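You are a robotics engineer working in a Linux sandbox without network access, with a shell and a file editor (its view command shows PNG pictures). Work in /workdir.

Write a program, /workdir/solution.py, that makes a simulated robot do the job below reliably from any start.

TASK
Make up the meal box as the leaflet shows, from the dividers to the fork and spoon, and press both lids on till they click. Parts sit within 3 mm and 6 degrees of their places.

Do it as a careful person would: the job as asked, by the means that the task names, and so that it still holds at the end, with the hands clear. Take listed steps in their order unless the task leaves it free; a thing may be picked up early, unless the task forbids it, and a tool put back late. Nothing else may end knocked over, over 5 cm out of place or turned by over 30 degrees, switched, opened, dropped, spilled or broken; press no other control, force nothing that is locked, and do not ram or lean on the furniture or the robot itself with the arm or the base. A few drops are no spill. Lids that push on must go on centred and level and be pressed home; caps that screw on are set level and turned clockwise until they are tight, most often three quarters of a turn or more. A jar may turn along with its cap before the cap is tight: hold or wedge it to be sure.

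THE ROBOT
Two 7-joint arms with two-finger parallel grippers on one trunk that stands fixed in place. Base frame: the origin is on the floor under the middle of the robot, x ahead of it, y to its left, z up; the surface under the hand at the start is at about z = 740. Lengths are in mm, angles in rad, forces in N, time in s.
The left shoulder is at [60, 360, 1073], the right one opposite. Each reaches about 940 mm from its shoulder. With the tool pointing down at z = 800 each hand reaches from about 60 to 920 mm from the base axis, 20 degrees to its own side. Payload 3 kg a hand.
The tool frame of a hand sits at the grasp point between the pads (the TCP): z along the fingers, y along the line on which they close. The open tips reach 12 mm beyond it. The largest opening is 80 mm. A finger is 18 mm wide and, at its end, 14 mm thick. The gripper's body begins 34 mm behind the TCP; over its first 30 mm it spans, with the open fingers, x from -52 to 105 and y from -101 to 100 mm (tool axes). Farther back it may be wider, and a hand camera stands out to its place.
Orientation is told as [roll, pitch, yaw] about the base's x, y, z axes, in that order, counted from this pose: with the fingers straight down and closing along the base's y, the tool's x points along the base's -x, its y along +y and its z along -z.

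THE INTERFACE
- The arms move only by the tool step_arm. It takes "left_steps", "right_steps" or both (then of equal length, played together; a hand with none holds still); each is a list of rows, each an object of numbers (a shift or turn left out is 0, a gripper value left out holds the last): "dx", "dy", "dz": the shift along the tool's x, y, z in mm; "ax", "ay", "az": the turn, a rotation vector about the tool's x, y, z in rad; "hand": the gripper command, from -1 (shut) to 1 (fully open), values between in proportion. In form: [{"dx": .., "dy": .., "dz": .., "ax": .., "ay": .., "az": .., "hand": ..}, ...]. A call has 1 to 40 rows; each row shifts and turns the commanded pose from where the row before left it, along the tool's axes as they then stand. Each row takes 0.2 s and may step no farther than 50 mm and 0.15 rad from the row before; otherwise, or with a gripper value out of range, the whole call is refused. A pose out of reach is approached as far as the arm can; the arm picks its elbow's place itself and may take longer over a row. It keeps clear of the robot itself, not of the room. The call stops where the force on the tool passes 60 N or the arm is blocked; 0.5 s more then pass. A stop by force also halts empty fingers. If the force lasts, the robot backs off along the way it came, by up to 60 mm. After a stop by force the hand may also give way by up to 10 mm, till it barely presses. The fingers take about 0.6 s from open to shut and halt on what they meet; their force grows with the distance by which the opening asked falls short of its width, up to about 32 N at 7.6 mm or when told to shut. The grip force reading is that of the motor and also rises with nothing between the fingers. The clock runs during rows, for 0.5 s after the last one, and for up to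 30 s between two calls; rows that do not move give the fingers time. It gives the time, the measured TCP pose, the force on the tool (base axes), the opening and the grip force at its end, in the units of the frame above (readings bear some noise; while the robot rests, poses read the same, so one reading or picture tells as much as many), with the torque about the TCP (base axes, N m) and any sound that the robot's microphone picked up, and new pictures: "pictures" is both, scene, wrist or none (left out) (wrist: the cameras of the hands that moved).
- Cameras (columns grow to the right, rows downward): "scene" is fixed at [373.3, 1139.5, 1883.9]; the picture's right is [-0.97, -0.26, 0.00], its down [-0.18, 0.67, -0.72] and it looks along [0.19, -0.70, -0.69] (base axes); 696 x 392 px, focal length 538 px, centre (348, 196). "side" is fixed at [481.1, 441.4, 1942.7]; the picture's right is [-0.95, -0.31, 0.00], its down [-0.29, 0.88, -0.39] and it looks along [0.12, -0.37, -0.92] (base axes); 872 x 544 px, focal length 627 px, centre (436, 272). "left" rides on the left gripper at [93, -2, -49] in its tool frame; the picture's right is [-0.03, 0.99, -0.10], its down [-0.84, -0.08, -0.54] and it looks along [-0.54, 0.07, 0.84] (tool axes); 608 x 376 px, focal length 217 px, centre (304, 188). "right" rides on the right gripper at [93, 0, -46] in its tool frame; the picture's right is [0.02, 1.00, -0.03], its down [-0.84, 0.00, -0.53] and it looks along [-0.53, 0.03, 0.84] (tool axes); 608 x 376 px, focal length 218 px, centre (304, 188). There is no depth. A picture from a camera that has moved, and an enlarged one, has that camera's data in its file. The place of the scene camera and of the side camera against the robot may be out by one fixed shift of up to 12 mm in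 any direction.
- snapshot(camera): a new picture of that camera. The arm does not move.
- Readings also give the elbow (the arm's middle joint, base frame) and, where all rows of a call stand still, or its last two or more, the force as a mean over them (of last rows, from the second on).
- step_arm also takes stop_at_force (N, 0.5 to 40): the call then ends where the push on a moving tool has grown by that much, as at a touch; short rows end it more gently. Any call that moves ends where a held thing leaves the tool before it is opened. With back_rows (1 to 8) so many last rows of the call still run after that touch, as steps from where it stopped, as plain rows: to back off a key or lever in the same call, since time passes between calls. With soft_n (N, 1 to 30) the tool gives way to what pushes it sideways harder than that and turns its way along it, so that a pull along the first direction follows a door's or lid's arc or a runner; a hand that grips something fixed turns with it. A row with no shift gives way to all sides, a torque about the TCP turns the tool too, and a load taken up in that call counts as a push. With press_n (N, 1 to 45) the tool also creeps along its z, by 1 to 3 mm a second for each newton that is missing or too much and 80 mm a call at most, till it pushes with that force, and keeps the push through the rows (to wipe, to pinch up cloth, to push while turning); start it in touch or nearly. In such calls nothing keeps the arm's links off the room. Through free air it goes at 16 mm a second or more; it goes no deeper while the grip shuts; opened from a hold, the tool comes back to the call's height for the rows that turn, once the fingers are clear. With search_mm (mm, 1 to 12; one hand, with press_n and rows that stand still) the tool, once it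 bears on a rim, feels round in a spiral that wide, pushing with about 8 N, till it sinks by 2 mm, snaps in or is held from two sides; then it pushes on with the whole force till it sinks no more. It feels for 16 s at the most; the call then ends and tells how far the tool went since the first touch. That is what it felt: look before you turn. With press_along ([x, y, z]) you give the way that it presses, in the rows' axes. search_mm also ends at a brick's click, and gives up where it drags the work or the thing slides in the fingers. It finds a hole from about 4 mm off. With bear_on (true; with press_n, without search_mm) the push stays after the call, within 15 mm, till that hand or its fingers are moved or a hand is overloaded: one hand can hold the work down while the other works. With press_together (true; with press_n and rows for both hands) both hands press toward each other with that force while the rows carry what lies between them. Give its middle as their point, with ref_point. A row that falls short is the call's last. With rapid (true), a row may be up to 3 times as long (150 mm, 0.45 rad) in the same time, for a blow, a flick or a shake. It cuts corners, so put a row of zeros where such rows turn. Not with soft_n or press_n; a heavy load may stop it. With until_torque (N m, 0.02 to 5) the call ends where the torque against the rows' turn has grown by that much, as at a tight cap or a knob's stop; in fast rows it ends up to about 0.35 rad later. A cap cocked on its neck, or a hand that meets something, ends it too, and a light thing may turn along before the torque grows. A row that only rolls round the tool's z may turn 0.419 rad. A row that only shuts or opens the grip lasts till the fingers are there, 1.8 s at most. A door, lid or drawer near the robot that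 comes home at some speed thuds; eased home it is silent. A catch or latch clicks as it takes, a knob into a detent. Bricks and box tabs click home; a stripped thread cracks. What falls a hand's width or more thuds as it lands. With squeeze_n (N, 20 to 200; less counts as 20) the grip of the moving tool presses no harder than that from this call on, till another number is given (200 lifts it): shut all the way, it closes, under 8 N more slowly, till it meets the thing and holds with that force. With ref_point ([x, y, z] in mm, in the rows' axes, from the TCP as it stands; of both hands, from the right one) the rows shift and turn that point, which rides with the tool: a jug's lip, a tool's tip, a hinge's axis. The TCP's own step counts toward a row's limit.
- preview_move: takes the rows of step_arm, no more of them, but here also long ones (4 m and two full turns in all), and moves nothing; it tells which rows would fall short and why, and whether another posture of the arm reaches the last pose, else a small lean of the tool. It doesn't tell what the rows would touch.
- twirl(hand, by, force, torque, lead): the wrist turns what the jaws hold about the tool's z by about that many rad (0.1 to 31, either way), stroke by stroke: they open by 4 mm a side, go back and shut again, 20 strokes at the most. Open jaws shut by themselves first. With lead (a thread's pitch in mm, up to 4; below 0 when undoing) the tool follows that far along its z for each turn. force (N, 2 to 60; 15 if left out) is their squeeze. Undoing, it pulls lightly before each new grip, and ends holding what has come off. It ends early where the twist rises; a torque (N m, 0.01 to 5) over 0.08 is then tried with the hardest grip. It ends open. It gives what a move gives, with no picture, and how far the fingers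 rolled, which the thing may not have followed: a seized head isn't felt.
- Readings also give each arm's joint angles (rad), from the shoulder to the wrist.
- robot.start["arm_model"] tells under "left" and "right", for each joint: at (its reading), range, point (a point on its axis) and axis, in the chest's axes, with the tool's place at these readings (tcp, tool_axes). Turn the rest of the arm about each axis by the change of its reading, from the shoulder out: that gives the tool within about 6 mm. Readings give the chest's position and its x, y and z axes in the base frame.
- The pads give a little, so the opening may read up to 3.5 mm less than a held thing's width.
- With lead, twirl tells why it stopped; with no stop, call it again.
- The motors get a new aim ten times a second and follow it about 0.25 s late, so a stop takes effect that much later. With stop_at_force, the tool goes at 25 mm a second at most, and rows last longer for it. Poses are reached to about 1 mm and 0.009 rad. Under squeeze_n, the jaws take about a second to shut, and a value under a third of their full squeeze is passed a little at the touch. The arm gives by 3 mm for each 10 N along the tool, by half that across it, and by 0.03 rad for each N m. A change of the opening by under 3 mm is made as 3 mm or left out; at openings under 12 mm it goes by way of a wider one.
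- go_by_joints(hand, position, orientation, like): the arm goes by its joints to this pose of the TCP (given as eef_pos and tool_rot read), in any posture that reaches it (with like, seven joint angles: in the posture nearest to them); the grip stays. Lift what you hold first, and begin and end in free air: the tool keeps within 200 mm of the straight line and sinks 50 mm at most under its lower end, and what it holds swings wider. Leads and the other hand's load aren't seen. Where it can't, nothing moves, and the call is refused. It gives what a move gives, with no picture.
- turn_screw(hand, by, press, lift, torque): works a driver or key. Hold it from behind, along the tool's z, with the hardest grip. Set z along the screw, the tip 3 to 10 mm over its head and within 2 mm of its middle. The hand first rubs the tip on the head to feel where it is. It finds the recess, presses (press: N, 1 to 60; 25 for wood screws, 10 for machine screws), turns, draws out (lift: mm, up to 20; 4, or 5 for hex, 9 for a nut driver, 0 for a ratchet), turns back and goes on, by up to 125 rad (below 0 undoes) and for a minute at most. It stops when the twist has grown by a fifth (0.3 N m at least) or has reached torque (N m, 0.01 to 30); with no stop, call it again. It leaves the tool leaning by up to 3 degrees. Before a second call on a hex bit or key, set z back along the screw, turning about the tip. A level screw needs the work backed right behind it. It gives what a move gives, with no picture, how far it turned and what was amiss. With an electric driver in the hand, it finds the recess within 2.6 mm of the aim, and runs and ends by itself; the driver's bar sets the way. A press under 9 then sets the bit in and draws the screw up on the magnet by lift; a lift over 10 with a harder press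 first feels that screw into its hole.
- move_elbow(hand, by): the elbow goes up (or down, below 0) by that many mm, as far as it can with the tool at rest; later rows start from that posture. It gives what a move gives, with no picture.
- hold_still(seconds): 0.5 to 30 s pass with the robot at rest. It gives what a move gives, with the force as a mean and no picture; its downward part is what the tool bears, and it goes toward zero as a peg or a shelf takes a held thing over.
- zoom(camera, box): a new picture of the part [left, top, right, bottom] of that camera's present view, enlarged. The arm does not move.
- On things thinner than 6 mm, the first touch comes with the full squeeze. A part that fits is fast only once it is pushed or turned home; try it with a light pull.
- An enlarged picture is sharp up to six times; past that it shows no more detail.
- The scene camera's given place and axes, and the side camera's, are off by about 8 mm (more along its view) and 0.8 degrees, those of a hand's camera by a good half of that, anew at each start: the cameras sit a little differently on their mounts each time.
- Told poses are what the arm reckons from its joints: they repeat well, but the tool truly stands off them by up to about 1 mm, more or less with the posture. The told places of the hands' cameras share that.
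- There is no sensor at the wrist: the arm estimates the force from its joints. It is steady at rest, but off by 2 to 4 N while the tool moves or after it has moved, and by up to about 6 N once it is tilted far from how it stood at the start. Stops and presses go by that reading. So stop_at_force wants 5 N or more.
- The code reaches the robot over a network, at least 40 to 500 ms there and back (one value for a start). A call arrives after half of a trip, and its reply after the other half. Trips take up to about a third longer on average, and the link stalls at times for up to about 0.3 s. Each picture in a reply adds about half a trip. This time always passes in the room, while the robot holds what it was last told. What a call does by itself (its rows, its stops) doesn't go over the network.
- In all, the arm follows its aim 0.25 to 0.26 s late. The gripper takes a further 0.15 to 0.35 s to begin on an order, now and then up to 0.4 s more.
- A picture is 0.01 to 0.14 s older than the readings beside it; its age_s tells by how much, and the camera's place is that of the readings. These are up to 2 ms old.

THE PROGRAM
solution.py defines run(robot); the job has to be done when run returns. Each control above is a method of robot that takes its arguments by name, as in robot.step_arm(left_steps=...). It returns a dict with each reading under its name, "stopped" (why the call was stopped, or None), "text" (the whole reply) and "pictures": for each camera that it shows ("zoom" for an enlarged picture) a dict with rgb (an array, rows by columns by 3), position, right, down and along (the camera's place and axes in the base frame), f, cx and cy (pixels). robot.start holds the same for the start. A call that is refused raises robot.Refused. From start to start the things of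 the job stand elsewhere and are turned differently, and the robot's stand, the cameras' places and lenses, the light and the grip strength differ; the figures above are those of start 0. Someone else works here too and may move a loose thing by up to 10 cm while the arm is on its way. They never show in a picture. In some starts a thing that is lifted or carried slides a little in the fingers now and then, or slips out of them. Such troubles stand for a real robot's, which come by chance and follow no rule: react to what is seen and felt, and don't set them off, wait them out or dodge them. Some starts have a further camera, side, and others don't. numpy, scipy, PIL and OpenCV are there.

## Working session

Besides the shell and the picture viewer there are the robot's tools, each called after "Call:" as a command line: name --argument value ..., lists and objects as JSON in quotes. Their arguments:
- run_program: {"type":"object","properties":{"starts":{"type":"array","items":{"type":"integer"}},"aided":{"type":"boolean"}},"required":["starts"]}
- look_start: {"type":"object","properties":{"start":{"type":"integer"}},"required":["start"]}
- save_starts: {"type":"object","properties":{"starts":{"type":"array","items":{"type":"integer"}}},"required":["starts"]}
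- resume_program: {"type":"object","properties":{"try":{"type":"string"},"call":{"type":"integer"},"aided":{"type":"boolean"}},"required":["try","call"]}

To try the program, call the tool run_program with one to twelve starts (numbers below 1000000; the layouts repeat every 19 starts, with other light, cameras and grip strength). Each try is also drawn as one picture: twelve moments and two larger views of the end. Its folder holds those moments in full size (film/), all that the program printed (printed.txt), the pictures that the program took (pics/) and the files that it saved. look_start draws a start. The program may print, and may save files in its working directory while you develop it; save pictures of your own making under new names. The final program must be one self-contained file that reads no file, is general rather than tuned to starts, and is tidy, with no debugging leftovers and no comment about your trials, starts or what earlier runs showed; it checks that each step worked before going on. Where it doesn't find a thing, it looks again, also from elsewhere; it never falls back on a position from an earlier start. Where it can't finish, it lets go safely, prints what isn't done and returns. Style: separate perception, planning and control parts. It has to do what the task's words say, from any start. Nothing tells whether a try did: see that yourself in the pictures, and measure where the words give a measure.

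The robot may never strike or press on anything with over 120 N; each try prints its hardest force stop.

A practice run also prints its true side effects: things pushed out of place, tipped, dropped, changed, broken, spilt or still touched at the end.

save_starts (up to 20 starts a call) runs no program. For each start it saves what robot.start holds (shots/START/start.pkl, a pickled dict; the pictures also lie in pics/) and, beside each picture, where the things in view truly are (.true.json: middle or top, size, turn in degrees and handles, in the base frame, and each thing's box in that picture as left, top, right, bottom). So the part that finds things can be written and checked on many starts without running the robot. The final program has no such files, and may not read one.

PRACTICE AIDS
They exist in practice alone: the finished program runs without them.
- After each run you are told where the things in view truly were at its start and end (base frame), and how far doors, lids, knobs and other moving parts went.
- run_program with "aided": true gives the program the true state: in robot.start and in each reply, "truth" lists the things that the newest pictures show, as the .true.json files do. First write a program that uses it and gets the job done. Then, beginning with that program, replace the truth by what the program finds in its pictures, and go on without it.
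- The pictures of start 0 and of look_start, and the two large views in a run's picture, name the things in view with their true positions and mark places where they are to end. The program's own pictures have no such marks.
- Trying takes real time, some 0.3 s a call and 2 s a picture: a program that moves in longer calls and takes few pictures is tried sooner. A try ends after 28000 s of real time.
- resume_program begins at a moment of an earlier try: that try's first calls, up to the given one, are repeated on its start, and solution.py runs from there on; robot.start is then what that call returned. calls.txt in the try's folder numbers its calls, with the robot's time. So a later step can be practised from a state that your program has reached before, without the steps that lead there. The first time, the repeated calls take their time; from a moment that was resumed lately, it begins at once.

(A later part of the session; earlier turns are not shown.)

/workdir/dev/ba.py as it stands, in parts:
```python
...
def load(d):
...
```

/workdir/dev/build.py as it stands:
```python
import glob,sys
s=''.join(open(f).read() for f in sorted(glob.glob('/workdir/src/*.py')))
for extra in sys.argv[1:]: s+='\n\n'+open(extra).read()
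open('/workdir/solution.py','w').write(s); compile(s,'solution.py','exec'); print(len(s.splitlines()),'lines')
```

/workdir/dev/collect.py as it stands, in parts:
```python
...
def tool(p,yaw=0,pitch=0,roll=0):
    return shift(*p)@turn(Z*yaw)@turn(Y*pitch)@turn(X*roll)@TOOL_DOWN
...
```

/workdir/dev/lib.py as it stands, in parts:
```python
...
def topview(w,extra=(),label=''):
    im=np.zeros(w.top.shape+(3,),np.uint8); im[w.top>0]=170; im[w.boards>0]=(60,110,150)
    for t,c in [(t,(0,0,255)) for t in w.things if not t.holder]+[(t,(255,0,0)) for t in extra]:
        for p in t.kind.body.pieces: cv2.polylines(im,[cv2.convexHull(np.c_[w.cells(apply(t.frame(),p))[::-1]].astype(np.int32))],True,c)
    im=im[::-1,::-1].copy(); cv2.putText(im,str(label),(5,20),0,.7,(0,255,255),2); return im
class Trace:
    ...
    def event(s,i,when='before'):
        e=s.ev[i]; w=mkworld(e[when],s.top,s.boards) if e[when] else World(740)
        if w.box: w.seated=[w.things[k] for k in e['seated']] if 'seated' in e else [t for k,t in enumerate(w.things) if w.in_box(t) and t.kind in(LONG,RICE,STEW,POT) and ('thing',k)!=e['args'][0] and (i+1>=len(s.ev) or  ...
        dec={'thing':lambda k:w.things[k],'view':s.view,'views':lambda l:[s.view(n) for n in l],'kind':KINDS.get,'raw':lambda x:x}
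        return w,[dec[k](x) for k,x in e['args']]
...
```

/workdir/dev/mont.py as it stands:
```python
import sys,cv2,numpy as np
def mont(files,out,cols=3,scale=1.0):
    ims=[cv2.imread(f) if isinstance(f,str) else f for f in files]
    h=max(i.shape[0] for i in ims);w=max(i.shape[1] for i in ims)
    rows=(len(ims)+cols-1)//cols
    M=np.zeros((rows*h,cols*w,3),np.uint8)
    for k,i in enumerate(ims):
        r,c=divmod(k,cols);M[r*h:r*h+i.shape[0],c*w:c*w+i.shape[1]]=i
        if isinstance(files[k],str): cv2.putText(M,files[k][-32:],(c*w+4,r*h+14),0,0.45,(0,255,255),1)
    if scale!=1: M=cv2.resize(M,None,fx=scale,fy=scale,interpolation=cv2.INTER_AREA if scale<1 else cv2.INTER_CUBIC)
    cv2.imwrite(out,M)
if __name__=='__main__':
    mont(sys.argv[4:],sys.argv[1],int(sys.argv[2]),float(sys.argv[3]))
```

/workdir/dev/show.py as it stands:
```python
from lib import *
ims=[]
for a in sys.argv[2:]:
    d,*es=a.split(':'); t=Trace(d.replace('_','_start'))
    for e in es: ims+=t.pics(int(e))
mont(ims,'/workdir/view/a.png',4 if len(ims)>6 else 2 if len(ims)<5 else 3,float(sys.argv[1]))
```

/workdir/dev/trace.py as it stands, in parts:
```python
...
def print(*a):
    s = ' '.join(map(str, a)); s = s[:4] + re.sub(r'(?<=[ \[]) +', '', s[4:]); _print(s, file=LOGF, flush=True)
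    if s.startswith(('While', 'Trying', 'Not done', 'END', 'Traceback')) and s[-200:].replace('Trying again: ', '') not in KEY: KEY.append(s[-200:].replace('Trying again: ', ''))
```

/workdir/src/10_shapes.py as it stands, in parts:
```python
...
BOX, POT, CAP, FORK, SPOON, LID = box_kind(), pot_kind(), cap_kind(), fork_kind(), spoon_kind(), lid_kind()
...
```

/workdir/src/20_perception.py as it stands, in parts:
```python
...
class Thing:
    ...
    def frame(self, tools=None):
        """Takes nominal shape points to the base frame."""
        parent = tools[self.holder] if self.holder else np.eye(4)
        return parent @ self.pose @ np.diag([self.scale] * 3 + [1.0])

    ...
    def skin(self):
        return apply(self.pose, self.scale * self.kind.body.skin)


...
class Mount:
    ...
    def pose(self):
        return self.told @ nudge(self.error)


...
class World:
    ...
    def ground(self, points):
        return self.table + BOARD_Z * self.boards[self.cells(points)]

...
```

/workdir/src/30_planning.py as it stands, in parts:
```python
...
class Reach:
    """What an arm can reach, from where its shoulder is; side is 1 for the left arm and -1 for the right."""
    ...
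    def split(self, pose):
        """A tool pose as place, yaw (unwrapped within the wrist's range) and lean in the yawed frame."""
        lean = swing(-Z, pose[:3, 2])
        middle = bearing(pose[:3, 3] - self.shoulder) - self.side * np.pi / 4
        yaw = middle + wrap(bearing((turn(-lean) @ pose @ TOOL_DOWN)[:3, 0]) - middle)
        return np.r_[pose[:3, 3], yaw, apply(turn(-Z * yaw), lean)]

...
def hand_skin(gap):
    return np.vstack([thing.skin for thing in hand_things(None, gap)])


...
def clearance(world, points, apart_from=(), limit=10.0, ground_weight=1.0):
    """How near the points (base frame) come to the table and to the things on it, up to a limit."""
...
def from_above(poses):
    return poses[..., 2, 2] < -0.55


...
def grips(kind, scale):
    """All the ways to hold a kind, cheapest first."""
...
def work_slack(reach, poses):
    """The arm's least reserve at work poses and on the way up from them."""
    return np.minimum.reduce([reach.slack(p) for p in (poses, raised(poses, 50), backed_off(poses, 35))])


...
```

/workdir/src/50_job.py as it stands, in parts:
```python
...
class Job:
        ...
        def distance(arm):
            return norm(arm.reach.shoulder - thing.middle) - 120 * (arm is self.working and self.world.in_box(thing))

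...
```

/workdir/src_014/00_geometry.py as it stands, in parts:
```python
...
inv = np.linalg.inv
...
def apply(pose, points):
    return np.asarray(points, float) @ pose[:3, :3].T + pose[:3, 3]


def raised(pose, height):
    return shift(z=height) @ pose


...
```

```bash
cd /workdir && python3 dev/build.py dev/trace.py && cat src/20_perception.py
```

```text
2226 lines


# ======================================================================================
# Perception: things, pictures, and fitting the one to the other
# ======================================================================================

@dataclass(eq=False)
class Thing:
    kind: Kind
    pose: np.ndarray                    # in the base frame, or in the tool frame of its holder
    scale: float = 1.0
    holder: str = None
    lost: bool = False                  # whether it has left this pose and has to be searched for

    def frame(self, tools=None):
        """Takes nominal shape points to the base frame."""
        parent = tools[self.holder] if self.holder else np.eye(4)
        return parent @ self.pose @ np.diag([self.scale] * 3 + [1.0])

    @property
    def middle(self):
        return apply(self.pose, self.scale * (self.kind.body.low + self.kind.body.high) / 2)

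    @property
    def radius(self):
        return self.scale * norm(self.kind.body.high - self.kind.body.low) / 2

    @property
    def skin(self):
        return apply(self.pose, self.scale * self.kind.body.skin)


def hand_things(hand, gap):
    fingers = [Thing(FINGER, turn(Z * angle) @ shift(y=gap / 2), holder=hand) for angle in (0, np.pi)]
    return fingers + [Thing(PALM, np.eye(4), holder=hand)]


@dataclass(eq=False)
class Mount:
    """Where a hand's camera sits in its tool frame: as told, and the error found by calibration."""
    told: np.ndarray
    error: np.ndarray = field(default_factory=lambda: np.zeros(6))

    @property
    def pose(self):
        return self.told @ nudge(self.error)


@dataclass(eq=False)
class View:
    """A picture from a hand's camera, with the state of both hands when it was taken."""
    rgb: np.ndarray
    focal: float
    centre: np.ndarray
    hand: str
    mount: Mount
    tools: dict
    gaps: dict

    @property
    def camera(self):
        return self.tools[self.hand] @ self.mount.pose

    @property
    def hands(self):
        return [thing for hand, gap in self.gaps.items() for thing in hand_things(hand, gap)]

    @property
    def fingers(self):
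        return hand_things(self.hand, self.gaps[self.hand])[:2]

    def pixels(self, points):
        """Where points given in the camera's frame fall in the picture."""
        return self.centre + self.focal * points[:, :2] / points[:, 2:]

    def shows(self, pixels, margin=5):
        return ((pixels > margin) & (pixels < np.array(self.rgb.shape[1::-1]) - 1 - margin)).all(1)

    def uncovered(self, things):
        """A mask of the pixels that neither the hands nor these things cover."""
        mask = np.ones(self.rgb.shape[:2], np.uint8)
        for thing in self.hands + list(things):
            to_camera = inv(self.camera) @ thing.frame(self.tools)
            for piece in (thing.kind.opaque or thing.kind.body).pieces:
                corners = in_front(apply(to_camera, piece))
                if len(corners) and not (thing.kind is PALM and thing.holder == self.hand and piece[:, 0].min() > 0):
                    cv2.fillConvexPoly(mask, cv2.convexHull(self.pixels(corners).astype(np.int32)), 0)
        return cv2.erode(mask, np.ones((5, 5), np.uint8))


def in_front(corners, depth=8.0):
    """The part of a convex piece that lies before the camera."""
    front, back = corners[corners[:, 2] >= depth], corners[corners[:, 2] < depth]
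    if not len(front) or not len(back):
        return front
    t = (front[:, None, 2:] - depth) / (front[:, None, 2:] - back[None, :, 2:])
    return np.vstack([front, (front[:, None] * (1 - t) + back[None] * t).reshape(-1, 3)])


# ---- Colours and the first search ----------------------------------------------------

def colour_maps(view):
    """How much each pixel has each colour, judged against the table as the picture shows it."""
    logs = np.log(cv2.GaussianBlur(view.rgb.astype(np.float32), (0, 0), 0.6) + 8)
    sample = logs[::4, ::4].reshape(-1, 3)
    sample = sample[sample[:, 2] >= np.percentile(sample[:, 2], 60)]
    logs -= np.median(sample, axis=0)
    light, u, v = logs.mean(2), logs[..., 0] - logs[..., 1], logs[..., 1] - logs[..., 2]
    grey = ramp(np.abs(u + v), 0.32, 0.16)
    detail = np.abs(light - cv2.GaussianBlur(light, (0, 0), 2))
    rough = cv2.medianBlur(cv2.blur(detail, (3, 3)), 5)
    return {
        "red": ramp(u - v, 0.25, 0.5) * ramp(u, 0.35, 0.55) * ramp(logs[..., 0], -1.5, -1.1),
        "orange": ramp(u + v, 0.55, 0.8) * ramp(v, 0.15, 0.3) * ramp(u, 0.25, 0.38),
        "green": ramp(v - u, 0.35, 0.65) * ramp(-u, 0.05, 0.2),
        "dark": ramp(-light, 0.4, 0.8) * ramp(u + v, 0.35, 0.2) * ramp(-u, 0.3, 0.15),
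        "sauce": ramp(-light, 0.8, 1.4) * ramp(-logs[..., 0], 0.7, 1.1),
        "rice": grey * ramp(light, -0.6, -0.3) * (ramp(light, -0.1, 0.3) + ramp(rough, 0.012, 0.035)) / 2,
        "stew": ramp(u + v, 0.2, 0.4) * ramp(u, -0.1, 0.05) * ramp(rough, 0.025, 0.06),
        "print": ramp(-light, -0.1, 0.8),
        "light": np.clip(light, -1.5, 0.3),
        "board": ramp(u + v, 0.12, 0.25),
    }


def level_map(views, images, masks, corner, shape, grain):
    """The mean of the views' images on a level grid, and how well each cell is seen."""
    total, seen = np.zeros((2, *shape), np.float32)
    for view, image, mask in zip(views, images, masks):
        lens = np.array([[view.focal, 0, view.centre[0]], [0, view.focal, view.centre[1]], [0, 0, 1]])
        mapping = lens @ inv(view.camera)[:3] @ np.c_[np.r_[Y * grain, 0], np.r_[X * grain, 0], np.r_[corner, 1]]
        depth = np.add.outer(mapping[2, 1] * np.arange(shape[0], dtype=np.float32),
                             mapping[2, 0] * np.arange(shape[1], dtype=np.float32) + mapping[2, 2])
        value, weight = (cv2.warpPerspective(layer, mapping, shape[::-1], flags=cv2.WARP_INVERSE_MAP | cv2.INTER_LINEAR)
                         for layer in (image, mask))
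        weight = weight * (depth > 30) / (1 + (depth / 400) ** 2)
        total += weight * value
        seen += weight
    return total / np.maximum(seen, 1e-6), seen


def spot(kind, scale, views, window, feet, known=(), count=3):
    """Likely places of a kind, best first. Window: x and y ranges; feet: the range of its foot's height."""
    pattern, grain = kind.pattern, kind.pattern.grain
    probes = np.vstack([pattern.on, pattern.off]) * scale
    weights = np.r_[np.full(len(pattern.on), 1 / len(pattern.on)), np.full(len(pattern.off), -1 / len(pattern.off))]
    span = norm(probes[:, :2], axis=1).max()
    yaws = np.arange(0, 2 * np.pi / kind.folds, 1.5 * grain / span) if kind.folds else [0.0]
    heights = np.concatenate([apply(face, probes)[:, 2] for face in kind.faces])
    pad = 2 * span + 20
    corner = np.array([window[0][0] - pad, window[1][0] - pad, feet[0] + heights.min() - grain])
    size = (np.array([window[0][1] + pad, window[1][1] + pad, feet[1] + heights.max() + 3 * grain]) - corner) / grain
    size = tuple(int(n) for n in size)
    images, masks = [colour_maps(view)[pattern.colour] for view in views], [view.uncovered(known) for view in views]
    levels = [level_map(views, images, masks, corner + Z * grain * k, size[:2], grain) for k in range(size[2])]
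    volume = np.stack([(mean * seen + 0.05) / (seen + 0.15) for mean, seen in levels], -1)
    strides = np.array([size[1] * size[2], size[2], 1])
    edge = int(pad / grain)
    found = []
    for face in kind.faces:
        anchor = apply(face, probes[0])
        low, high = ((np.array(feet) + anchor[2] - corner[2]) / grain).round().astype(int)
        cells = np.argwhere(volume[edge:-edge, edge:-edge, low:high + 1] > 0.35) + (edge, edge, low)
        if not len(cells):
            continue
        turns = [turn(Z * yaw) @ shift(*-anchor) @ face for yaw in yaws]
        offsets = [(apply(pose, probes) / grain).round().astype(int) @ strides for pose in turns]
        scores = np.array([volume.ravel()[(cells @ strides)[:, None] + offset] @ weights for offset in offsets])
        for cell in np.argsort(-scores.max(0))[:400]:
            best = scores[:, cell].argmax()
            found.append((scores[best, cell], Thing(kind, shift(*(corner + grain * cells[cell])) @ turns[best], scale)))
    places = []
    for score, thing in sorted(found, key=lambda entry: -entry[0]):
        if len(places) < count and all(norm(thing.middle - other.middle) > 25 for _, other in places):
            places.append((score, thing))
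    return places


# ---- Outlines and their fit ----------------------------------------------------------

# For each tone: what is added to red, green and blue before taking their logarithms, and its measure from these.
TONES = {"dark": (100, lambda r, g, b: -0.67 * (r + g + b)),
         "light": (10, lambda r, g, b: 0.33 * (r + g + b)),
         "shade": (10, lambda r, g, b: -0.5 * (r + g)),
         "red": (10, lambda r, g, b: np.maximum(r - g, 0)),
         "orange": (10, lambda r, g, b: np.maximum(np.minimum(1.5 * (r - g), g - b), 0.2)),
         "green": (10, lambda r, g, b: np.maximum(g - np.maximum(r, b), -0.03)),
         "white": (10, lambda r, g, b: 0.5 * g + 0.8 * b),
         "yellow": (10, lambda r, g, b: 0.2 * r + 1.1 * g - 0.8 * b),
         "any": (10, lambda r, g, b: 0.3 * g + b - 0.4 * r)}
# The things before which an outline of a tone does not stand out.
CAMOUFLAGE = {"dark": (POT, LID, FINGER), "red": (LONG, SHORT), "orange": (STEW,), "green": (FORK, SPOON)}


def silhouette(view, pieces, overlap, spacing=5.0):
    """Points along the outline of convex pieces (camera frame), and its outward normals in the picture."""
    starts, ends, first = [], [], [0]
    for corners in filter(len, map(in_front, pieces)):
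        ring = corners[cv2.convexHull(view.pixels(corners).astype(np.float32), returnPoints=False)[:, 0]]
        starts.append(ring)
        ends.append(np.roll(ring, -1, axis=0))
        first.append(first[-1] + len(ring))
    if not starts:
        return np.zeros((0, 3)), np.zeros((0, 2))
    a, b = np.vstack(starts), np.vstack(ends)
    sides = view.pixels(b) - view.pixels(a)
    lengths = norm(sides, axis=1) + 1e-9
    normals = sides[:, ::-1] * (1, -1) / lengths[:, None]
    run = np.r_[0, np.cumsum(lengths)]
    stations = np.arange(spacing / 2, run[-1], spacing)
    side = np.searchsorted(run, stations) - 1
    t = (stations - run[side]) / lengths[side]
    t = (t * a[side, 2] / (t * a[side, 2] + (1 - t) * b[side, 2]))[:, None]
    points = a[side] * (1 - t) + b[side] * t
    keep = view.shows(view.pixels(points))
    points, side = points[keep], side[keep]
    beside = view.pixels(points) + normals[side] * (-0.01 if overlap else 1.5)
    outside = np.maximum.reduceat(beside @ normals.T - (view.pixels(a) * normals).sum(1), first[:-1], axis=1) > 0
    keep = ~outside.any(1) if overlap else outside.all(1)
    return points[keep], normals[side[keep]]


def unhidden(view, points, tone, others):
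    """Which outline points (camera frame) are neither hidden by another thing nor camouflaged."""
    clear = np.ones(len(points), bool)
    rays = points / norm(points, axis=1, keepdims=True)
    camera = view.camera
    for other in others:
        to_other = inv(other.frame(view.tools)) @ camera
        body = other.kind.opaque or other.kind.body
        middle = apply(inv(to_other), (body.low + body.high) / 2)
        near = clear & (middle @ middle - (rays @ middle) ** 2 < (other.radius + 2) ** 2)
        if near.any():
            ends = points[near] + rays[near] * (300 if other.kind in CAMOUFLAGE.get(tone, ()) else -3)
            clear[near] = ~body.hides(to_other[:3, 3], apply(to_other, ends), 0.8)
    return clear


def find_edges(view, pixels, normals, tone, reach):
    """How far along each normal the tone falls off, and by how much."""
    steps = np.arange(-reach - 3, reach + 4.0)
    profile = 0.0
    for aside in (-1.5, 0, 1.5):
        at = pixels[:, None] + steps[:, None] * normals[:, None] + aside * (normals[:, ::-1] * (-1, 1))[:, None]
        profile = profile + cv2.remap(view.rgb, at.astype(np.float32), None, cv2.INTER_LINEAR,
                                      borderMode=cv2.BORDER_REPLICATE) / 3
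    offset, measure = TONES[tone]
    level = measure(*np.moveaxis(np.log(profile + offset), -1, 0))
    drop = (level[:, 1:-5] + level[:, 2:-4] - level[:, 4:-2] - level[:, 5:-1]) / 2
    if tone == "any":
        drop = np.minimum(np.abs(drop), 0.2 + 0.1 * np.abs(drop))
    rows = np.arange(len(pixels))
    best = np.argmax(drop * np.exp(-0.5 * (steps[3:-3] / reach) ** 2), axis=1)
    window = profile[rows[:, None], best[:, None] + np.arange(7)]
    slope = np.maximum((np.diff(window, axis=1) * (window[:, 5] - window[:, 1])[:, None]).sum(2), 0) ** 2 + 1e-9
    return steps[3:-3][best] + slope @ (np.arange(6) - 2.5) / slope.sum(1), drop[rows, best]


@dataclass
class Match:
    """A thing's visible outline in one view, against the edges found near it."""
    points: np.ndarray
    normals: np.ndarray
    offsets: np.ndarray
    weights: np.ndarray
    hits: np.ndarray


def match(view, thing, others, reach, drift=np.zeros(3)):
    """Looks for the thing's edges up to reach mm from where they should be."""
    to_camera = shift(*drift) @ inv(view.camera) @ thing.frame(view.tools)
    hands = [h for h in view.hands if h.holder != view.hand or FINGER is h.kind is not thing.kind]
    others = [other for other in others if other is not thing] + hands
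    found = [(np.zeros((0, 3)), np.zeros((0, 2)), np.zeros(0), np.zeros(0), np.zeros(0, bool))]
    for outline in thing.kind.outlines:
        points, normals = silhouette(view, [apply(to_camera, piece) for piece in outline.pieces], outline.overlap)
        clear = unhidden(view, points, outline.tone, others)
        if clear.sum() < 3:
            continue
        points, normals = points[clear], normals[clear]
        per_mm = view.focal / np.median(points[:, 2])
        span = int(np.clip(reach * per_mm, 2, 90))
        offsets, drop = find_edges(view, view.pixels(points), normals, outline.tone, span)
        weights = ramp(drop, 0.06, 0.26) / (1 + (offsets / (0.25 * span + 0.2)) ** 2) ** 2 / (1 + 0.4 * span) ** 2
        found.append((points, normals, offsets, weights, (drop > 0.07) & (np.abs(offsets) < max(1.0, 0.6 * per_mm))))
    return Match(*map(np.concatenate, zip(*found)))


def view_drifts(views, holder):
    """For each view, the key and expected size of its camera's shift off the reckoned place.

    Where a held thing is fitted, all is taken as its own arm reckons it, so that only the other arm is off.
    """
    return {view: (view.hand, 0.05 if view.hand == holder else 0.8) if holder else (view, 0.25) for view in views}


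def fit(leeways, views, others, reaches, mounts=(), sizing=False, carriers=None):
    """Moves things until their outlines lie on the edges in the views.

    leeways gives each thing's expected error: shifts and turns along its axes, or its holder's; carriers tells which
    things also go along with another of them. The errors of the given camera mounts (for which the fingers serve as
< truncated lines 304-328 >
...           columns = {drift: slope} if thing.holder != view.hand else {}
                if view.mount in mounts:
                    columns[view.mount] = -np.c_[slope, np.cross(points, slope)]
                if thing in leeways:
                    tally[thing][index] = found.hits.sum(), len(points)
                    origin = (inv(view.camera) @ thing.frame(view.tools))[:3, 3]
                    columns["size"] = ((points - origin) * slope).sum(1, keepdims=True)
                for mover in movers.get(thing, ()):
                    to_pivot = inv(view.tools.get(mover.holder, np.eye(4)) @ pivots[mover]) @ view.camera
                    levers, turned = apply(to_pivot, points) - state[slots[mover][:3]], slope @ to_pivot[:3, :3].T
                    columns[mover] = np.c_[turned, np.cross(levers, turned)]
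                used, rows = np.concatenate([slots[key] for key in columns]), np.hstack(list(columns.values()))
                normal[np.ix_(used, used)] += rows.T @ (found.weights[:, None] * rows)
                pull[used] += rows.T @ (found.weights * found.offsets)
        state += np.linalg.solve(normal, pull)
        for thing, (pose, scale) in begun.items():
            for mover in movers[thing]:
                pose = pivots[mover] @ nudge(state[slots[mover]]) @ inv(pivots[mover]) @ pose
            thing.pose, thing.scale = pose, scale * (1 + state[-1])
        for mount in mounts:
            mount.error = state[slots[mount]]
    return tally


def quality(tally):
    """The share of an outline that lies on edges; low where little of it is in sight."""
    hits, seen = np.reshape(tally, (-1, 2)).sum(0)
    return hits / (seen + 5)


# ---- What is known of the table ------------------------------------------------------

COARSE = (7, 5, 4, 3, 2, 1.5, 1, 0.7)           # how far from an outline its edges are sought, round by round
FINE = (3, 2, 1.5, 1, 0.7, 0.7)
PLAY = (1, 1, 0.3, 0.005, 0.005, 0.02)          # the leeway of a part in the box against the box


def leeway(thing):
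    """How far the thing's pose may be off: shifts and turns."""
    if thing.holder:
        return 5, 0.1, 5, 0.02, 0.15, 0.02
    if thing.kind is BOX:
        return 10, 10, 1e-3, 1e-6, 1e-6, 0.2
    return 10, 10, 10, 0.015 if thing.kind in (LONG, SHORT, LID) else 0.2, 0.2, 0.2


def refine(thing, views, others, reaches=COARSE):
    return fit({thing: leeway(thing)}, views, others, reaches)[thing]


def refine_from(thing, poses, views, others, enough=0.75, reaches=COARSE):
    """Fits the thing from several first guesses, keeps the best fit and returns its quality."""
    best, best_pose = -1.0, None
    for pose in poses:
        thing.pose = pose
        merit = quality(refine(thing, views, others, reaches))
        if merit > best + 0.02:
            best, best_pose = merit, thing.pose
        if best > enough:
            break
    thing.pose = best_pose
    return best


def refine_lengthwise(thing, views, others):
    """Fits an oblong thing anew from the place along its length that suits the views best; returns the quality."""
    others = [other for other in others if other is not thing]

    def merit(pose):
        found = [match(view, replace(thing, pose=pose), others, 1.0) for view in views]
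        return quality([(each.hits.sum(), len(each.hits)) for each in found])

    length = min(70, thing.kind.body.high[0])
    best = max((thing.pose @ shift(x) for x in np.arange(-length, length, 1.0)), key=merit)
    return refine_from(thing, [thing.pose, best], views, others, enough=1, reaches=FINE[1:])


def align_on_fingers(mount, views):
    """Finds roughly where a camera sits, from its views of its own hand's pads."""
    trials = []
    for guess in grid((0, 4, -4), [0], (0, 9, -9)):
        mount.error = np.r_[guess, 0, 0, 0]
        fit({}, views, [], (8, 5, 3, 3, 2, 1.5, 1), [mount])
        trials.append((sum(match(view, finger, [], 0.7).hits.sum() for view in views for finger in view.fingers), mount.error))
    mount.error = max(trials, key=lambda trial: trial[0])[1]


def tilted_guesses(thing):
    """The thing's pose, and the same as if it lay on a board's edge."""
    angle = min(0.25, 12 / thing.radius)
    axes = [sign * thing.pose[:3, k] for k in (1, 0) if leeway(thing)[3 + k] > 0.1 for sign in (1, -1)]
    return [thing.pose] + [about(thing.middle, turn(axis * angle)) @ thing.pose for axis in axes]


def beyond_edge(brightness):
    """The cells of a map that lie beyond the table's near edge: the straight line where it gets bright."""
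    rows, columns = np.indices(brightness.shape)
    rise = np.clip(np.roll(brightness, -2, axis=0) - np.roll(brightness, 2, axis=0), -0.15, 0.15)
    rise[:2] = rise[-2:] = 0
    best, top = -np.inf, None
    for slope in np.arange(-0.6, 0.6, 0.005):
        line = np.round(rows + slope * columns).astype(int) + columns.max()
        votes = np.bincount(line.ravel(), rise.ravel())
        if votes.max() > best:
            best, top = votes.max(), np.uint8(line > votes.argmax())
    return top


class World:
    """The things on the table, the table's height, and maps of the table top and of the boards on it."""
    WINDOW = ((420, 1060), (-720, 760))
    GRAIN = 2.5

    def __init__(self, table):
        self.table = table
        self.things = []
        self.seated = []                # the parts that have been seen to sit in their places
        self.snags = []                 # where fingertips met something that was not seen
        self.box = self.scale = None
        self.top = self.boards = np.zeros([int((high - low) / self.GRAIN) for low, high in self.WINDOW], np.uint8)

    def find_box(self, views, feet):
        """Finds the box, and with it the table's height and the set's size; the ring tells its way round."""
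        best = 0.4
        guesses = [spot(BOX, scale, views, self.WINDOW, feet, count=1) for scale in (0.94, 1.0, 1.06)]
        for (_, guess), quarter in itertools.product(sum(guesses, []), range(4)):
            box = replace(guess, pose=guess.pose @ turn(Z * quarter * np.pi / 2))
            tally = fit({box: (20, 20, 20, 1e-6, 1e-6, 0.3)}, views, [], (20, 16, 12, 9) + COARSE, sizing=True)
            if quality(tally[box]) > best:
                best, self.box, self.things = quality(tally[box]), box, [box]
                self.table, self.scale = box.pose[2, 3], box.scale
        return self.box

    def calibrate(self, views, mounts):
        """Finds the cameras' true places on the hands, from views of the box and of the fingers."""
        fit({self.box: (20, 20, 20, 1e-6, 1e-6, 0.3)}, views, self.things, (5, 4) + FINE, mounts, sizing=True)
        self.table, self.scale = self.box.pose[2, 3], self.box.scale

    def find_leaflet(self, views):
        places = spot(LEAFLET, 1.0, views, ((950, 1350), (-600, 600)), (self.table, self.table), self.things, count=1)
        self.things += [leaflet for score, leaflet in places if score > 0.35]

    def identify(self, kind, views, window=WINDOW, apart_from=(), highest=20):
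        """The thing of this kind that fits the views best, not counting those known; None if none fits."""
        known = [thing for thing in self.things if thing not in apart_from]
        best, best_merit = None, 0.85
        for score, thing in spot(kind, self.scale, views, window, (self.table - 1, self.table + highest), known):
            if score + 1 > best_merit + 0.1:
                merit = score + refine_from(thing, tilted_guesses(thing), views, known)
                if merit > best_merit:
                    best, best_merit = thing, merit
        return best

    def map_ground(self, views):
        ((x0, _), (y0, _)), shape = self.WINDOW, self.top.shape
        masks = [view.uncovered(self.things) for view in views]

        def from_above(colour, height):
            images = [colour_maps(view)[colour] for view in views]
            mean, seen = level_map(views, images, masks, (x0, y0, self.table + height), shape, self.GRAIN)
            total, weight = (cv2.GaussianBlur(layer, (0, 0), 0.8) + 0.01 * cv2.GaussianBlur(layer, (0, 0), 5)
                             for layer in (mean * seen, seen))
            return total / (weight + 1e-7)

        self.top = beyond_edge(from_above("light", 0))
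        self.boards = np.zeros(shape, np.uint8)
        wood = cv2.morphologyEx(np.uint8(from_above("board", BOARD_Z) > 0.5) & self.top, cv2.MORPH_OPEN, np.ones((3, 3)))
        for patch in cv2.findContours(wood, cv2.RETR_EXTERNAL, cv2.CHAIN_APPROX_SIMPLE)[0]:
            if cv2.contourArea(patch) * self.GRAIN ** 2 > 10000:
                cv2.fillConvexPoly(self.boards, cv2.convexHull(patch), 1)

    def cells(self, points):
        """Indices into the maps for points of the base frame."""
        return tuple(np.clip(np.round((points[..., k] - low) / self.GRAIN), 0, (high - low) // self.GRAIN - 1).astype(int)
                     for k, (low, high) in enumerate(self.WINDOW))

    def ground(self, points):
        return self.table + BOARD_Z * self.boards[self.cells(points)]

    def in_box(self, thing):
        x, y, _ = apply(inv(self.box.frame()), thing.middle)
        return thing is not self.box and not thing.holder and abs(x) < BOX_X and abs(y) < BOX_Y

    def move_box(self, pose, contents=None):
        """Gives the box a new pose; what is in it goes along."""
        change = pose @ inv(self.box.pose)
        for thing in [*(filter(self.in_box, self.things) if contents is None else contents), self.box]:
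            thing.pose = change @ thing.pose

    def track_box(self, views):
        """Fits the box, which slides easily, with the large parts in it; returns whether the views bear it out."""
        group = [self.box] + [part for part in self.seated if part.kind in (LONG, RICE, STEW)]
        others = [thing for thing in self.things if thing not in group]
        best, best_pose = 0.45, None
        for x, y in sorted(itertools.product((0, 8, -8), repeat=2), key=np.count_nonzero):
            change = self.box.pose @ shift(x, y) @ inv(self.box.pose)
            box, *parts = [replace(thing, pose=change @ thing.pose) for thing in group]
            tally = fit({box: leeway(box), **dict.fromkeys(parts, PLAY)}, views, others + [box] + parts, COARSE,
                        carriers=dict.fromkeys(parts, box))
            if quality(list(tally.values())) > best:
                best, best_pose = quality(list(tally.values())), box.pose
            if best > 0.78:
                break
        if best_pose is not None:
            self.move_box(best_pose)
        return best_pose is not None

    def refind(self, thing, views, window):
        """Looks for a thing anew in a window; returns whether it was found."""
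        if thing is self.box:
            return self.refind_box(views, window)
        found = self.identify(thing.kind, views, window, [other for other in self.things if other.lost], highest=50)
        if found:
            thing.pose = found.pose
        return bool(found)

    def refind_box(self, views, window):
        """Looks for the box anew, by its own look or by that of a part in it."""
        before, contents = self.box.pose, list(filter(self.in_box, self.things))
        guesses = [[guess.pose @ turn(Z * quarter * np.pi / 2) for quarter in range(4)]
                   for _, guess in spot(BOX, self.scale, views, window, (self.table, self.table), count=1)]
        for part in (part for part in contents if part.kind in (LONG, RICE, STEW)):
            found = self.identify(part.kind, views, window, contents + [self.box])
            if found:
                guesses.append([found.pose @ turn(Z * angle) @ inv(part.pose) @ before for angle in (0, np.pi)])
        for turns in guesses:
            self.move_box(at_height(levelled(max(turns, key=lambda pose: pose[:3, 0] @ before[:3, 0])), self.table), contents)
            if self.track_box(views):
                return True
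        self.move_box(before, contents)
        return False

    def measure(self, thing, views):
        """Fits a lying thing to close views; returns whether each of them bears it out."""
        if thing is self.box:
            return self.track_box(views)
        before = thing.pose
        aside = [before @ shift(y=y) for y in (5, -5)]
        merit = refine_from(thing, tilted_guesses(thing) + aside, views, self.things)
        if thing.kind in (FORK, SPOON):
            over = about(thing.middle, turn(thing.pose[:3, 0] * np.pi)) @ thing.pose
            merit = refine_from(thing, [thing.pose, over], views, self.things, enough=1)
        if thing.kind in (LONG, SHORT, LID):
            merit = refine_lengthwise(thing, views, self.things)
        tally = refine(thing, views, self.things, FINE[-2:])
        if not views or merit < 0.4 or min(map(quality, tally)) < 0.25:
            thing.pose = before
            return False
        return True

    def measure_load(self, thing, views):
        """Fits a held thing, which may have slid in the fingers; returns whether the views bear it out."""
        before = thing.pose
        slides = [shift(x, 0, z) @ turn(Y * pitch) @ before for x, z, pitch in
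                  sorted(itertools.product((0, 8, -8), (0, 6), (0, 0.15, -0.15, 0.35, -0.35)), key=np.count_nonzero)]
        merit = refine_from(thing, slides, views, self.things, enough=0.6)
        if thing.kind.folds:
            merit = refine_lengthwise(thing, views, self.things)
        if merit < 0.3:
            thing.pose = before
            return False
        return True

    def match_up(self, thing, base, views):
        """Fits a held thing together with what it is to go on; returns the latter's pose as the holder reckons it."""
        group = [self.box] + [part for part in self.seated if part.kind in (LONG, RICE, STEW) or part is base]
        box, *parts = trials = [replace(member) for member in group]
        others = [other for other in self.things if other not in group] + trials
        leeways = {thing: leeway(thing), box: (3, 3, 0.7, 1e-6, 1e-6, 0.05), **dict.fromkeys(parts, PLAY)}
        fit(leeways, views, others, (4,) + FINE, carriers=dict.fromkeys(parts, box))
        return trials[group.index(base)].pose

    def missing(self, view, target):
        """The loose things round a target, itself included, that the view should show and does not."""
        gone = []
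        for thing in self.things:
            loose = thing.kind.outlines and not thing.holder and not self.in_box(thing)
            if loose and norm(thing.middle - target.middle) < 130 + thing.radius:
                trial, others = replace(thing), [other for other in self.things if other is not thing]
                tally = refine(trial, [view], others, FINE[1:] if thing is target else COARSE)
                if tally[0, 1] > 20 and quality(tally) < (0.3 if thing is target else 0.2):
                    gone.append(thing)
        return gone
```

```bash
cd /workdir/dev && cat > t_x.py <<'E'
from lib import *
t=Trace('018_start17'); i=[k for k,e in enumerate(t.ev) if e['name']=='measure' and e['before'][e['args'][0][1]][0]=='spoon'][0]
w,a=t.event(i,'after'); sp=a[0]; print(i,sp.pose,w.table,sp.scale, 'lowest',sp.skin[:,2].min()-w.table, 'ground',np.unique(w.ground(sp.skin))-w.table)
R={'left':Reach(np.array([60,360,1073.]),1),'right':Reach(np.array([60,-360,1073.]),-1)}
G=[g for g in grips(SPOON,sp.scale) if from_above(sp.pose@g.tool)]
for g in G:
    P=sp.pose@g.tool; s=work_slack(R['right'],P)
    if s>0:
        pts=apply(raised(P,.5),hand_skin(round(g.width+12)))
        print(g.tool[:3,3],g.tool[:3,2],round(float(s)),round(g.cost,1),'ground',(pts[:,2]-w.ground(pts)).min().round(1),'room',round(clearance(w,pts,[sp],ground_weight=3),1), [(o.kind.name,round(o.kind.body.distance(apply(inv(o.frame()),pts),10),1)) for o in w.things if o is not sp and o.kind.body.distance(apply(inv(o.frame()),pts),10)<10])
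for v in a[1]:
    print([x for x in v.truth if 'spoon' in x['name']])
E
python3 t_x.py; python3 show.py 1 018_17:73
```

```text
73 [[  -0.89    0.45   -0.    852.14]
 [   0.45    0.89   -0.02 -185.88]
 [  -0.01   -0.02   -1.    752.76]
 [   0.      0.      0.      1.  ]] 742.6744363655448 0.9351398323693086 lowest -1.25750674682331 ground [0.  9.5]
[ 9.35  0.   -0.17] [-0.15 -0.    0.99] 9 4.2 ground -9.2 room -27.7 []
[ 9.35  0.   -0.17] [-0.15 -0.    0.99] 9 4.2 ground -9.2 room -27.7 [('box', np.float64(9.7))]
[-43.02   0.    -5.75] [-0.43 -0.    0.9 ] 4 4.6 ground -7.7 room -23.2 []
[-43.02   0.    -5.75] [-0.43 -0.    0.9 ] 4 4.6 ground -7.7 room -23.2 []
[ 9.35  0.   -0.78] [-0.3  -0.    0.96] 27 5.4 ground -7.4 room -22.1 []
[ 9.35  0.   -0.78] [-0.3  -0.    0.96] 27 5.4 ground -7.4 room -22.1 [('box', np.float64(7.7)), ('stew tub', np.float64(8.9))]
[-28.05   0.    -3.78] [-0.43 -0.    0.9 ] 15 6.6 ground -9.8 room -29.5 []
[-28.05   0.    -3.78] [-0.43 -0.    0.9 ] 15 6.6 ground -9.8 room -29.5 []
[ 9.35  0.   -1.07] [-0.43 -0.    0.9 ] 41 6.6 ground -7.5 room -22.5 []
[ 9.35  0.   -1.07] [-0.43 -0.    0.9 ] 41 6.6 ground -7.5 room -22.5 [('box', np.float64(3.5)), ('stew tub', np.float64(1.0))]
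[{'name': 'takeaway spoon', 'centre': [853.0, -186.0, 747.0], 'size': [147.0, 32.0, 12.0], 'yaw': 153.0, 'tilt': 179, 'foot_top_z': [740.0, 754.0]}]
[{'name': 'takeaway spoon', 'centre': [853.0, -186.0, 747.0], 'size': [147.0, 32.0, 12.0], 'yaw': 153.0, 'tilt': 179, 'foot_top_z': [740.0, 754.0]}]
```

View /workdir/view/a.png

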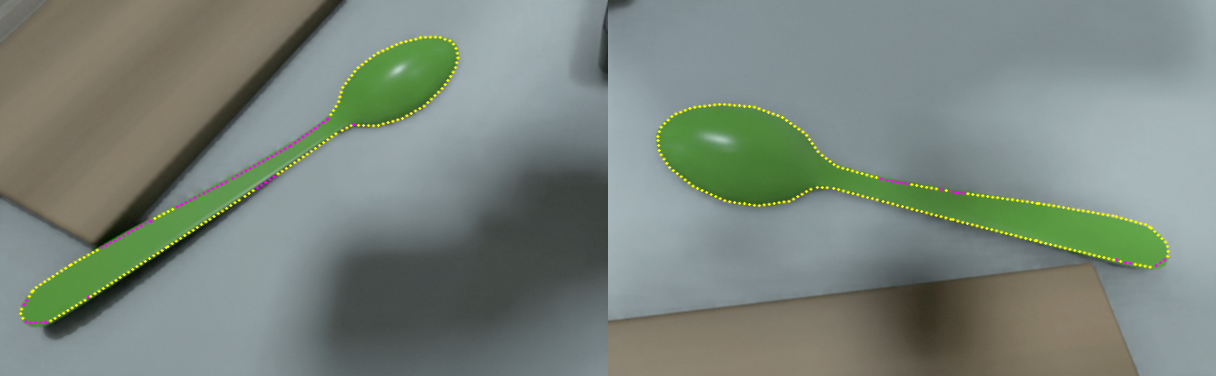

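```bash
cd /workdir/dev && cat > t_y.py <<'E'
from lib import *
t=Trace('018_start17'); w,a=t.event(73,'after')
im=topview(w); cv2.imwrite('/workdir/view/a.png',cv2.resize(im,None,fx=2,fy=2,interpolation=cv2.INTER_NEAREST))
E
python3 t_y.py; grep -n "spoon" /workdir/runs/018_start17/trace.txt | head
```

```text
16:  E13 identify -> spoon[852.4 -186. 746.8] | 
23:  E16 missing box[753.6 -52.1 756.7] -> d[-0. 0. 0. 0. -0. 0.] | box:96/245 spoon:0/0
205:  E73 measure spoon[852.1 -186. 747. ] -> True d[0.2 0.1 -0.2 1.4 -0.4 0.1] | spoon:70/219,89/229
206:#347 take spoon[852.1 -186. 747. ]
208:Trying again: there is no way to take the spoon.
209:  E74 measure spoon[852.5 -186.4 747.3] -> True d[-0.6 -0.5 -0.3 -3. 0.5 0.1] | spoon:90/164,75/169
210:#351 take spoon[852.5 -186.4 747.3]
212:Trying again: there is no way to take the spoon.
213:  E75 measure spoon[852.5 -186.3 747.2] -> True d[0. 0.1 0.1 -0. 0. 0. ] | spoon:72/173,86/163
214:#355 take spoon[852.5 -186.3 747.2]
```

View /workdir/view/a.png

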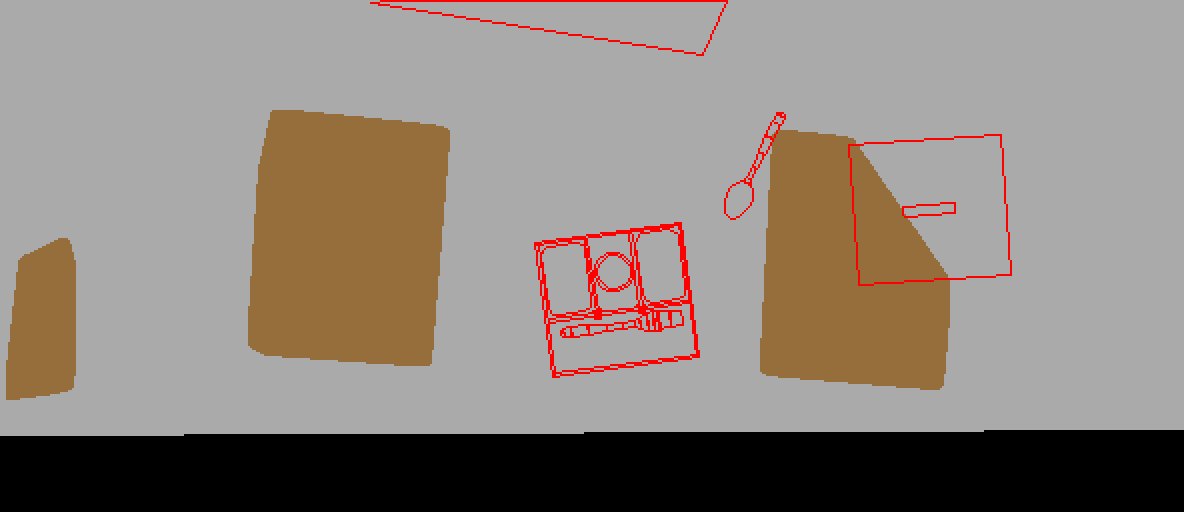

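```bash
cd /workdir && ls shots | sort -n | tr '\n' ' '; du -sh shots runs; df -h . | tail -1; ls shots/0 shots/0/pics
```

```text
0 1 2 3 4 5 6 7 8 9 10 11 12 13 14 15 16 17 18 19 20 21 22 23 24 25 26 27 28 29 30 31 32 33 34 35 36 37 55 74 205M	shots
3.1G	runs
/dev/vda        252G  4.8G   77G   6% /
shots/0:
pics
start.pkl

shots/0/pics:
000_left.json
000_left.png
000_left.true.json
000_right.json
000_right.png
000_right.true.json
000_scene.json
000_scene.png
000_scene.true.json
000_side.json
000_side.png
000_side.true.json
```

Call:
save_starts --starts '[36,55,74,93,112,131,150,169,188,207,226,245,25,44,63,30,49,68,31,50]'

```text
shots/36: start.pkl, pics/000_scene.true.json, pics/000_right.true.json, pics/000_left.true.json, pics/000_side.true.json
shots/55: start.pkl, pics/000_scene.true.json, pics/000_right.true.json, pics/000_left.true.json, pics/000_side.true.json
shots/74: start.pkl, pics/000_scene.true.json, pics/000_right.true.json, pics/000_left.true.json, pics/000_side.true.json
shots/93: start.pkl, pics/000_scene.true.json, pics/000_right.true.json, pics/000_left.true.json, pics/000_side.true.json
shots/112: start.pkl, pics/000_scene.true.json, pics/000_right.true.json, pics/000_left.true.json, pics/000_side.true.json
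shots/131: start.pkl, pics/000_scene.true.json, pics/000_right.true.json, pics/000_left.true.json, pics/000_side.true.json
shots/150: start.pkl, pics/000_scene.true.json, pics/000_right.true.json, pics/000_left.true.json, pics/000_side.true.json
shots/169: start.pkl, pics/000_scene.true.json, pics/000_right.true.json, pics/000_left.true.json, pics/000_side.true.json
shots/188: start.pkl, pics/000_scene.true.json, pics/000_right.true.json, pics/000_left.true.json, pics/000_side.true.json
shots/207: start.pkl, pics/000_scene.true.json, pics/000_right.true.json, pics/000_left.true.json, pics/000_side.true.json
shots/226: start.pkl, pics/000_scene.true.json, pics/000_right.true.json, pics/000_left.true.json, pics/000_side.true.json
shots/245: start.pkl, pics/000_scene.true.json, pics/000_right.true.json, pics/000_left.true.json, pics/000_side.true.json
shots/25: start.pkl, pics/000_scene.true.json, pics/000_right.true.json, pics/000_left.true.json, pics/000_side.true.json
shots/44: start.pkl, pics/000_scene.true.json, pics/000_right.true.json, pics/000_left.true.json, pics/000_side.true.json
shots/63: start.pkl, pics/000_scene.true.json, pics/000_right.true.json, pics/000_left.true.json, pics/000_side.true.json
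shots/30: start.pkl, pics/000_scene.true.json, pics/000_right.true.json, pics/000_left.true.json, pics/000_side.true.json
shots/49: start.pkl, pics/000_scene.true.json, pics/000_right.true.json, pics/000_left.true.json, pics/000_side.true.json
shots/68: start.pkl, pics/000_scene.true.json, pics/000_right.true.json, pics/000_left.true.json, pics/000_side.true.json
shots/31: start.pkl, pics/000_scene.true.json, pics/000_right.true.json, pics/000_left.true.json, pics/000_side.true.json
shots/50: start.pkl, pics/000_scene.true.json, pics/000_right.true.json, pics/000_left.true.json, pics/000_side.true.json
```

```bash
cd /workdir && cat > dev/odd.py <<'E'
import json,glob,sys
S=sorted((int(d.split('/')[-1]) for d in glob.glob('/workdir/shots/*')),key=lambda s:(s%19,s))
for s in S:
    if len(sys.argv)>1 and s<int(sys.argv[1]): continue
    T={}
    for f in glob.glob(f'/workdir/shots/{s}/pics/*.true.json'):
        j=json.load(open(f)); j=j if isinstance(j,list) else j.get('things',j)
        for t in j: T[t['name']]=t
    odd=[f"{n.split()[-1] if 'lid' not in n else n}{[int(c) for c in t['centre'][:2]]}y{t.get('yaw')}t{t['tilt']}" for n,t in T.items() if t.get('tilt',0)>3 or (s%19==17 and 'spoon' in n and t.setdefault('tilt',0)==0)]
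    if odd: print(s%19,s,*odd)
E
python3 dev/odd.py
```

```text
0 0 sauce pot lid[661, 408]y-113.0t14
0 19 sauce pot lid[660, 409]y-114.0t14
1 1 tub[636, 240]y-58.0t8 meal box lid[873, -288]y-11.0t4
1 20 tub[637, 240]y-58.0t8 meal box lid[873, -288]y-11.0t4
2 2 fork[702, -159]y116.0t4 spoon[616, -262]y143.0t4
2 21 fork[702, -159]y116.0t4 spoon[617, -261]y138.0t4
4 4 spoon[638, -366]y101.0t9
4 23 spoon[638, -365]y101.0t9
5 5 spoon[563, -322]y56.0t9
6 6 pot[621, 593]y-61.0t17
6 25 pot[621, 593]y-61.0t17
6 44 pot[621, 593]y-61.0t17
6 63 pot[621, 593]y-61.0t18
7 7 divider[864, 280]y6.0t5 spoon[615, -394]y-81.0t7
7 26 divider[864, 280]y6.0t5 spoon[615, -393]y-82.0t6
8 8 spoon[601, -301]y98.0t4
8 27 spoon[601, -301]y98.0t4
9 9 tub[594, 78]y44.0t10 spoon[511, -401]y70.0t4
9 28 tub[594, 78]y43.0t10 spoon[512, -402]y71.0t4
10 10 fork[748, -162]y-97.0t4 spoon[642, -155]y-113.0t9
10 29 fork[748, -162]y-97.0t4 spoon[644, -154]y-114.0t9
11 11 spoon[547, -551]y54.0t9 sauce pot lid[617, 247]y-34.0t18
11 30 spoon[547, -551]y54.0t9 sauce pot lid[617, 247]y-34.0t18
11 49 spoon[547, -551]y54.0t9 sauce pot lid[617, 247]y-34.0t18
11 68 spoon[547, -551]y54.0t9 sauce pot lid[617, 247]y-34.0t18
12 12 fork[771, -264]y-97.0t4 spoon[718, -232]y103.0t5 sauce pot lid[612, 499]y-75.0t14
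12 31 fork[771, -264]y-97.0t4 spoon[718, -232]y103.0t5 sauce pot lid[612, 499]y-75.0t14
12 50 fork[771, -264]y-97.0t4 spoon[718, -232]y103.0t5 sauce pot lid[612, 499]y-75.0t15
14 14 tub[657, 147]y82.0t10 spoon[640, -442]y-71.0t8
14 33 tub[657, 146]y83.0t10 spoon[640, -443]y-72.0t4
15 34 spoon[589, -285]y70.0t4
16 16 spoon[571, -200]y-100.0t13 meal box lid[840, -320]y-52.0t4
16 35 spoon[575, -202]y-111.0t5 meal box lid[840, -320]y-52.0t4
17 17 divider[839, 458]y98.0t4 tub[596, 200]y-12.0t7 fork[650, -307]y-81.0t4 spoon[853, -186]y153.0t179 sauce pot lid[612, 421]y127.0t15
17 36 divider[839, 458]y98.0t4 tub[596, 200]y-12.0t7 fork[650, -307]y-81.0t4 spoon[851, -184]y154.0t179 sauce pot lid[611, 421]y127.0t14
17 55 divider[839, 458]y98.0t4 tub[596, 200]y-12.0t7 fork[650, -307]y-81.0t4 spoon[847, -195]y150.0t175 sauce pot lid[612, 421]y127.0t14
17 74 divider[839, 457]y98.0t4 tub[596, 200]y-12.0t7 fork[650, -307]y-81.0t4 spoon[850, -191]y148.0t176 sauce pot lid[612, 421]y127.0t15
17 93 divider[839, 458]y98.0t4 tub[596, 200]y-12.0t7 fork[650, -307]y-81.0t4 spoon[849, -184]y145.0t177 sauce pot lid[611, 421]y127.0t14
17 112 divider[839, 457]y98.0t4 tub[596, 199]y-12.0t7 fork[650, -307]y-81.0t4 spoon[846, -189]y141.0t176 sauce pot lid[612, 421]y127.0t15
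17 131 divider[839, 458]y98.0t4 tub[595, 201]y-12.0t8 fork[650, -307]y-81.0t4 spoon[846, -192]y143.0t175 sauce pot lid[611, 421]y127.0t14
17 150 divider[839, 458]y98.0t4 tub[596, 200]y-12.0t7 fork[650, -307]y-81.0t4 spoon[848, -185]y146.0t179 sauce pot lid[612, 421]y127.0t15
17 169 divider[839, 458]y98.0t4 tub[595, 201]y-12.0t8 fork[650, -307]y-81.0t4 spoon[845, -189]y144.0t176 sauce pot lid[612, 421]y127.0t15
17 188 divider[839, 458]y98.0t4 tub[595, 200]y-12.0t8 fork[650, -307]y-81.0t4 spoon[853, -186]y152.0t179 sauce pot lid[613, 421]y127.0t15
17 207 divider[839, 458]y98.0t4 tub[595, 200]y-12.0t8 fork[650, -307]y-81.0t4 spoon[847, -191]y145.0t176 sauce pot lid[612, 421]y127.0t15
17 226 divider[839, 458]y98.0t4 tub[595, 200]y-13.0t8 fork[650, -307]y-81.0t4 spoon[847, -189]y147.0t176 sauce pot lid[612, 421]y127.0t15
17 245 divider[839, 458]y98.0t4 tub[595, 200]y-13.0t8 fork[650, -307]y-81.0t4 spoon[849, -193]y143.0t175 sauce pot lid[612, 421]y127.0t15
18 18 spoon[600, -263]y102.0t5 meal box lid[849, -115]y150.0t4
18 37 spoon[600, -263]y102.0t5 meal box lid[849, -115]y150.0t4
```

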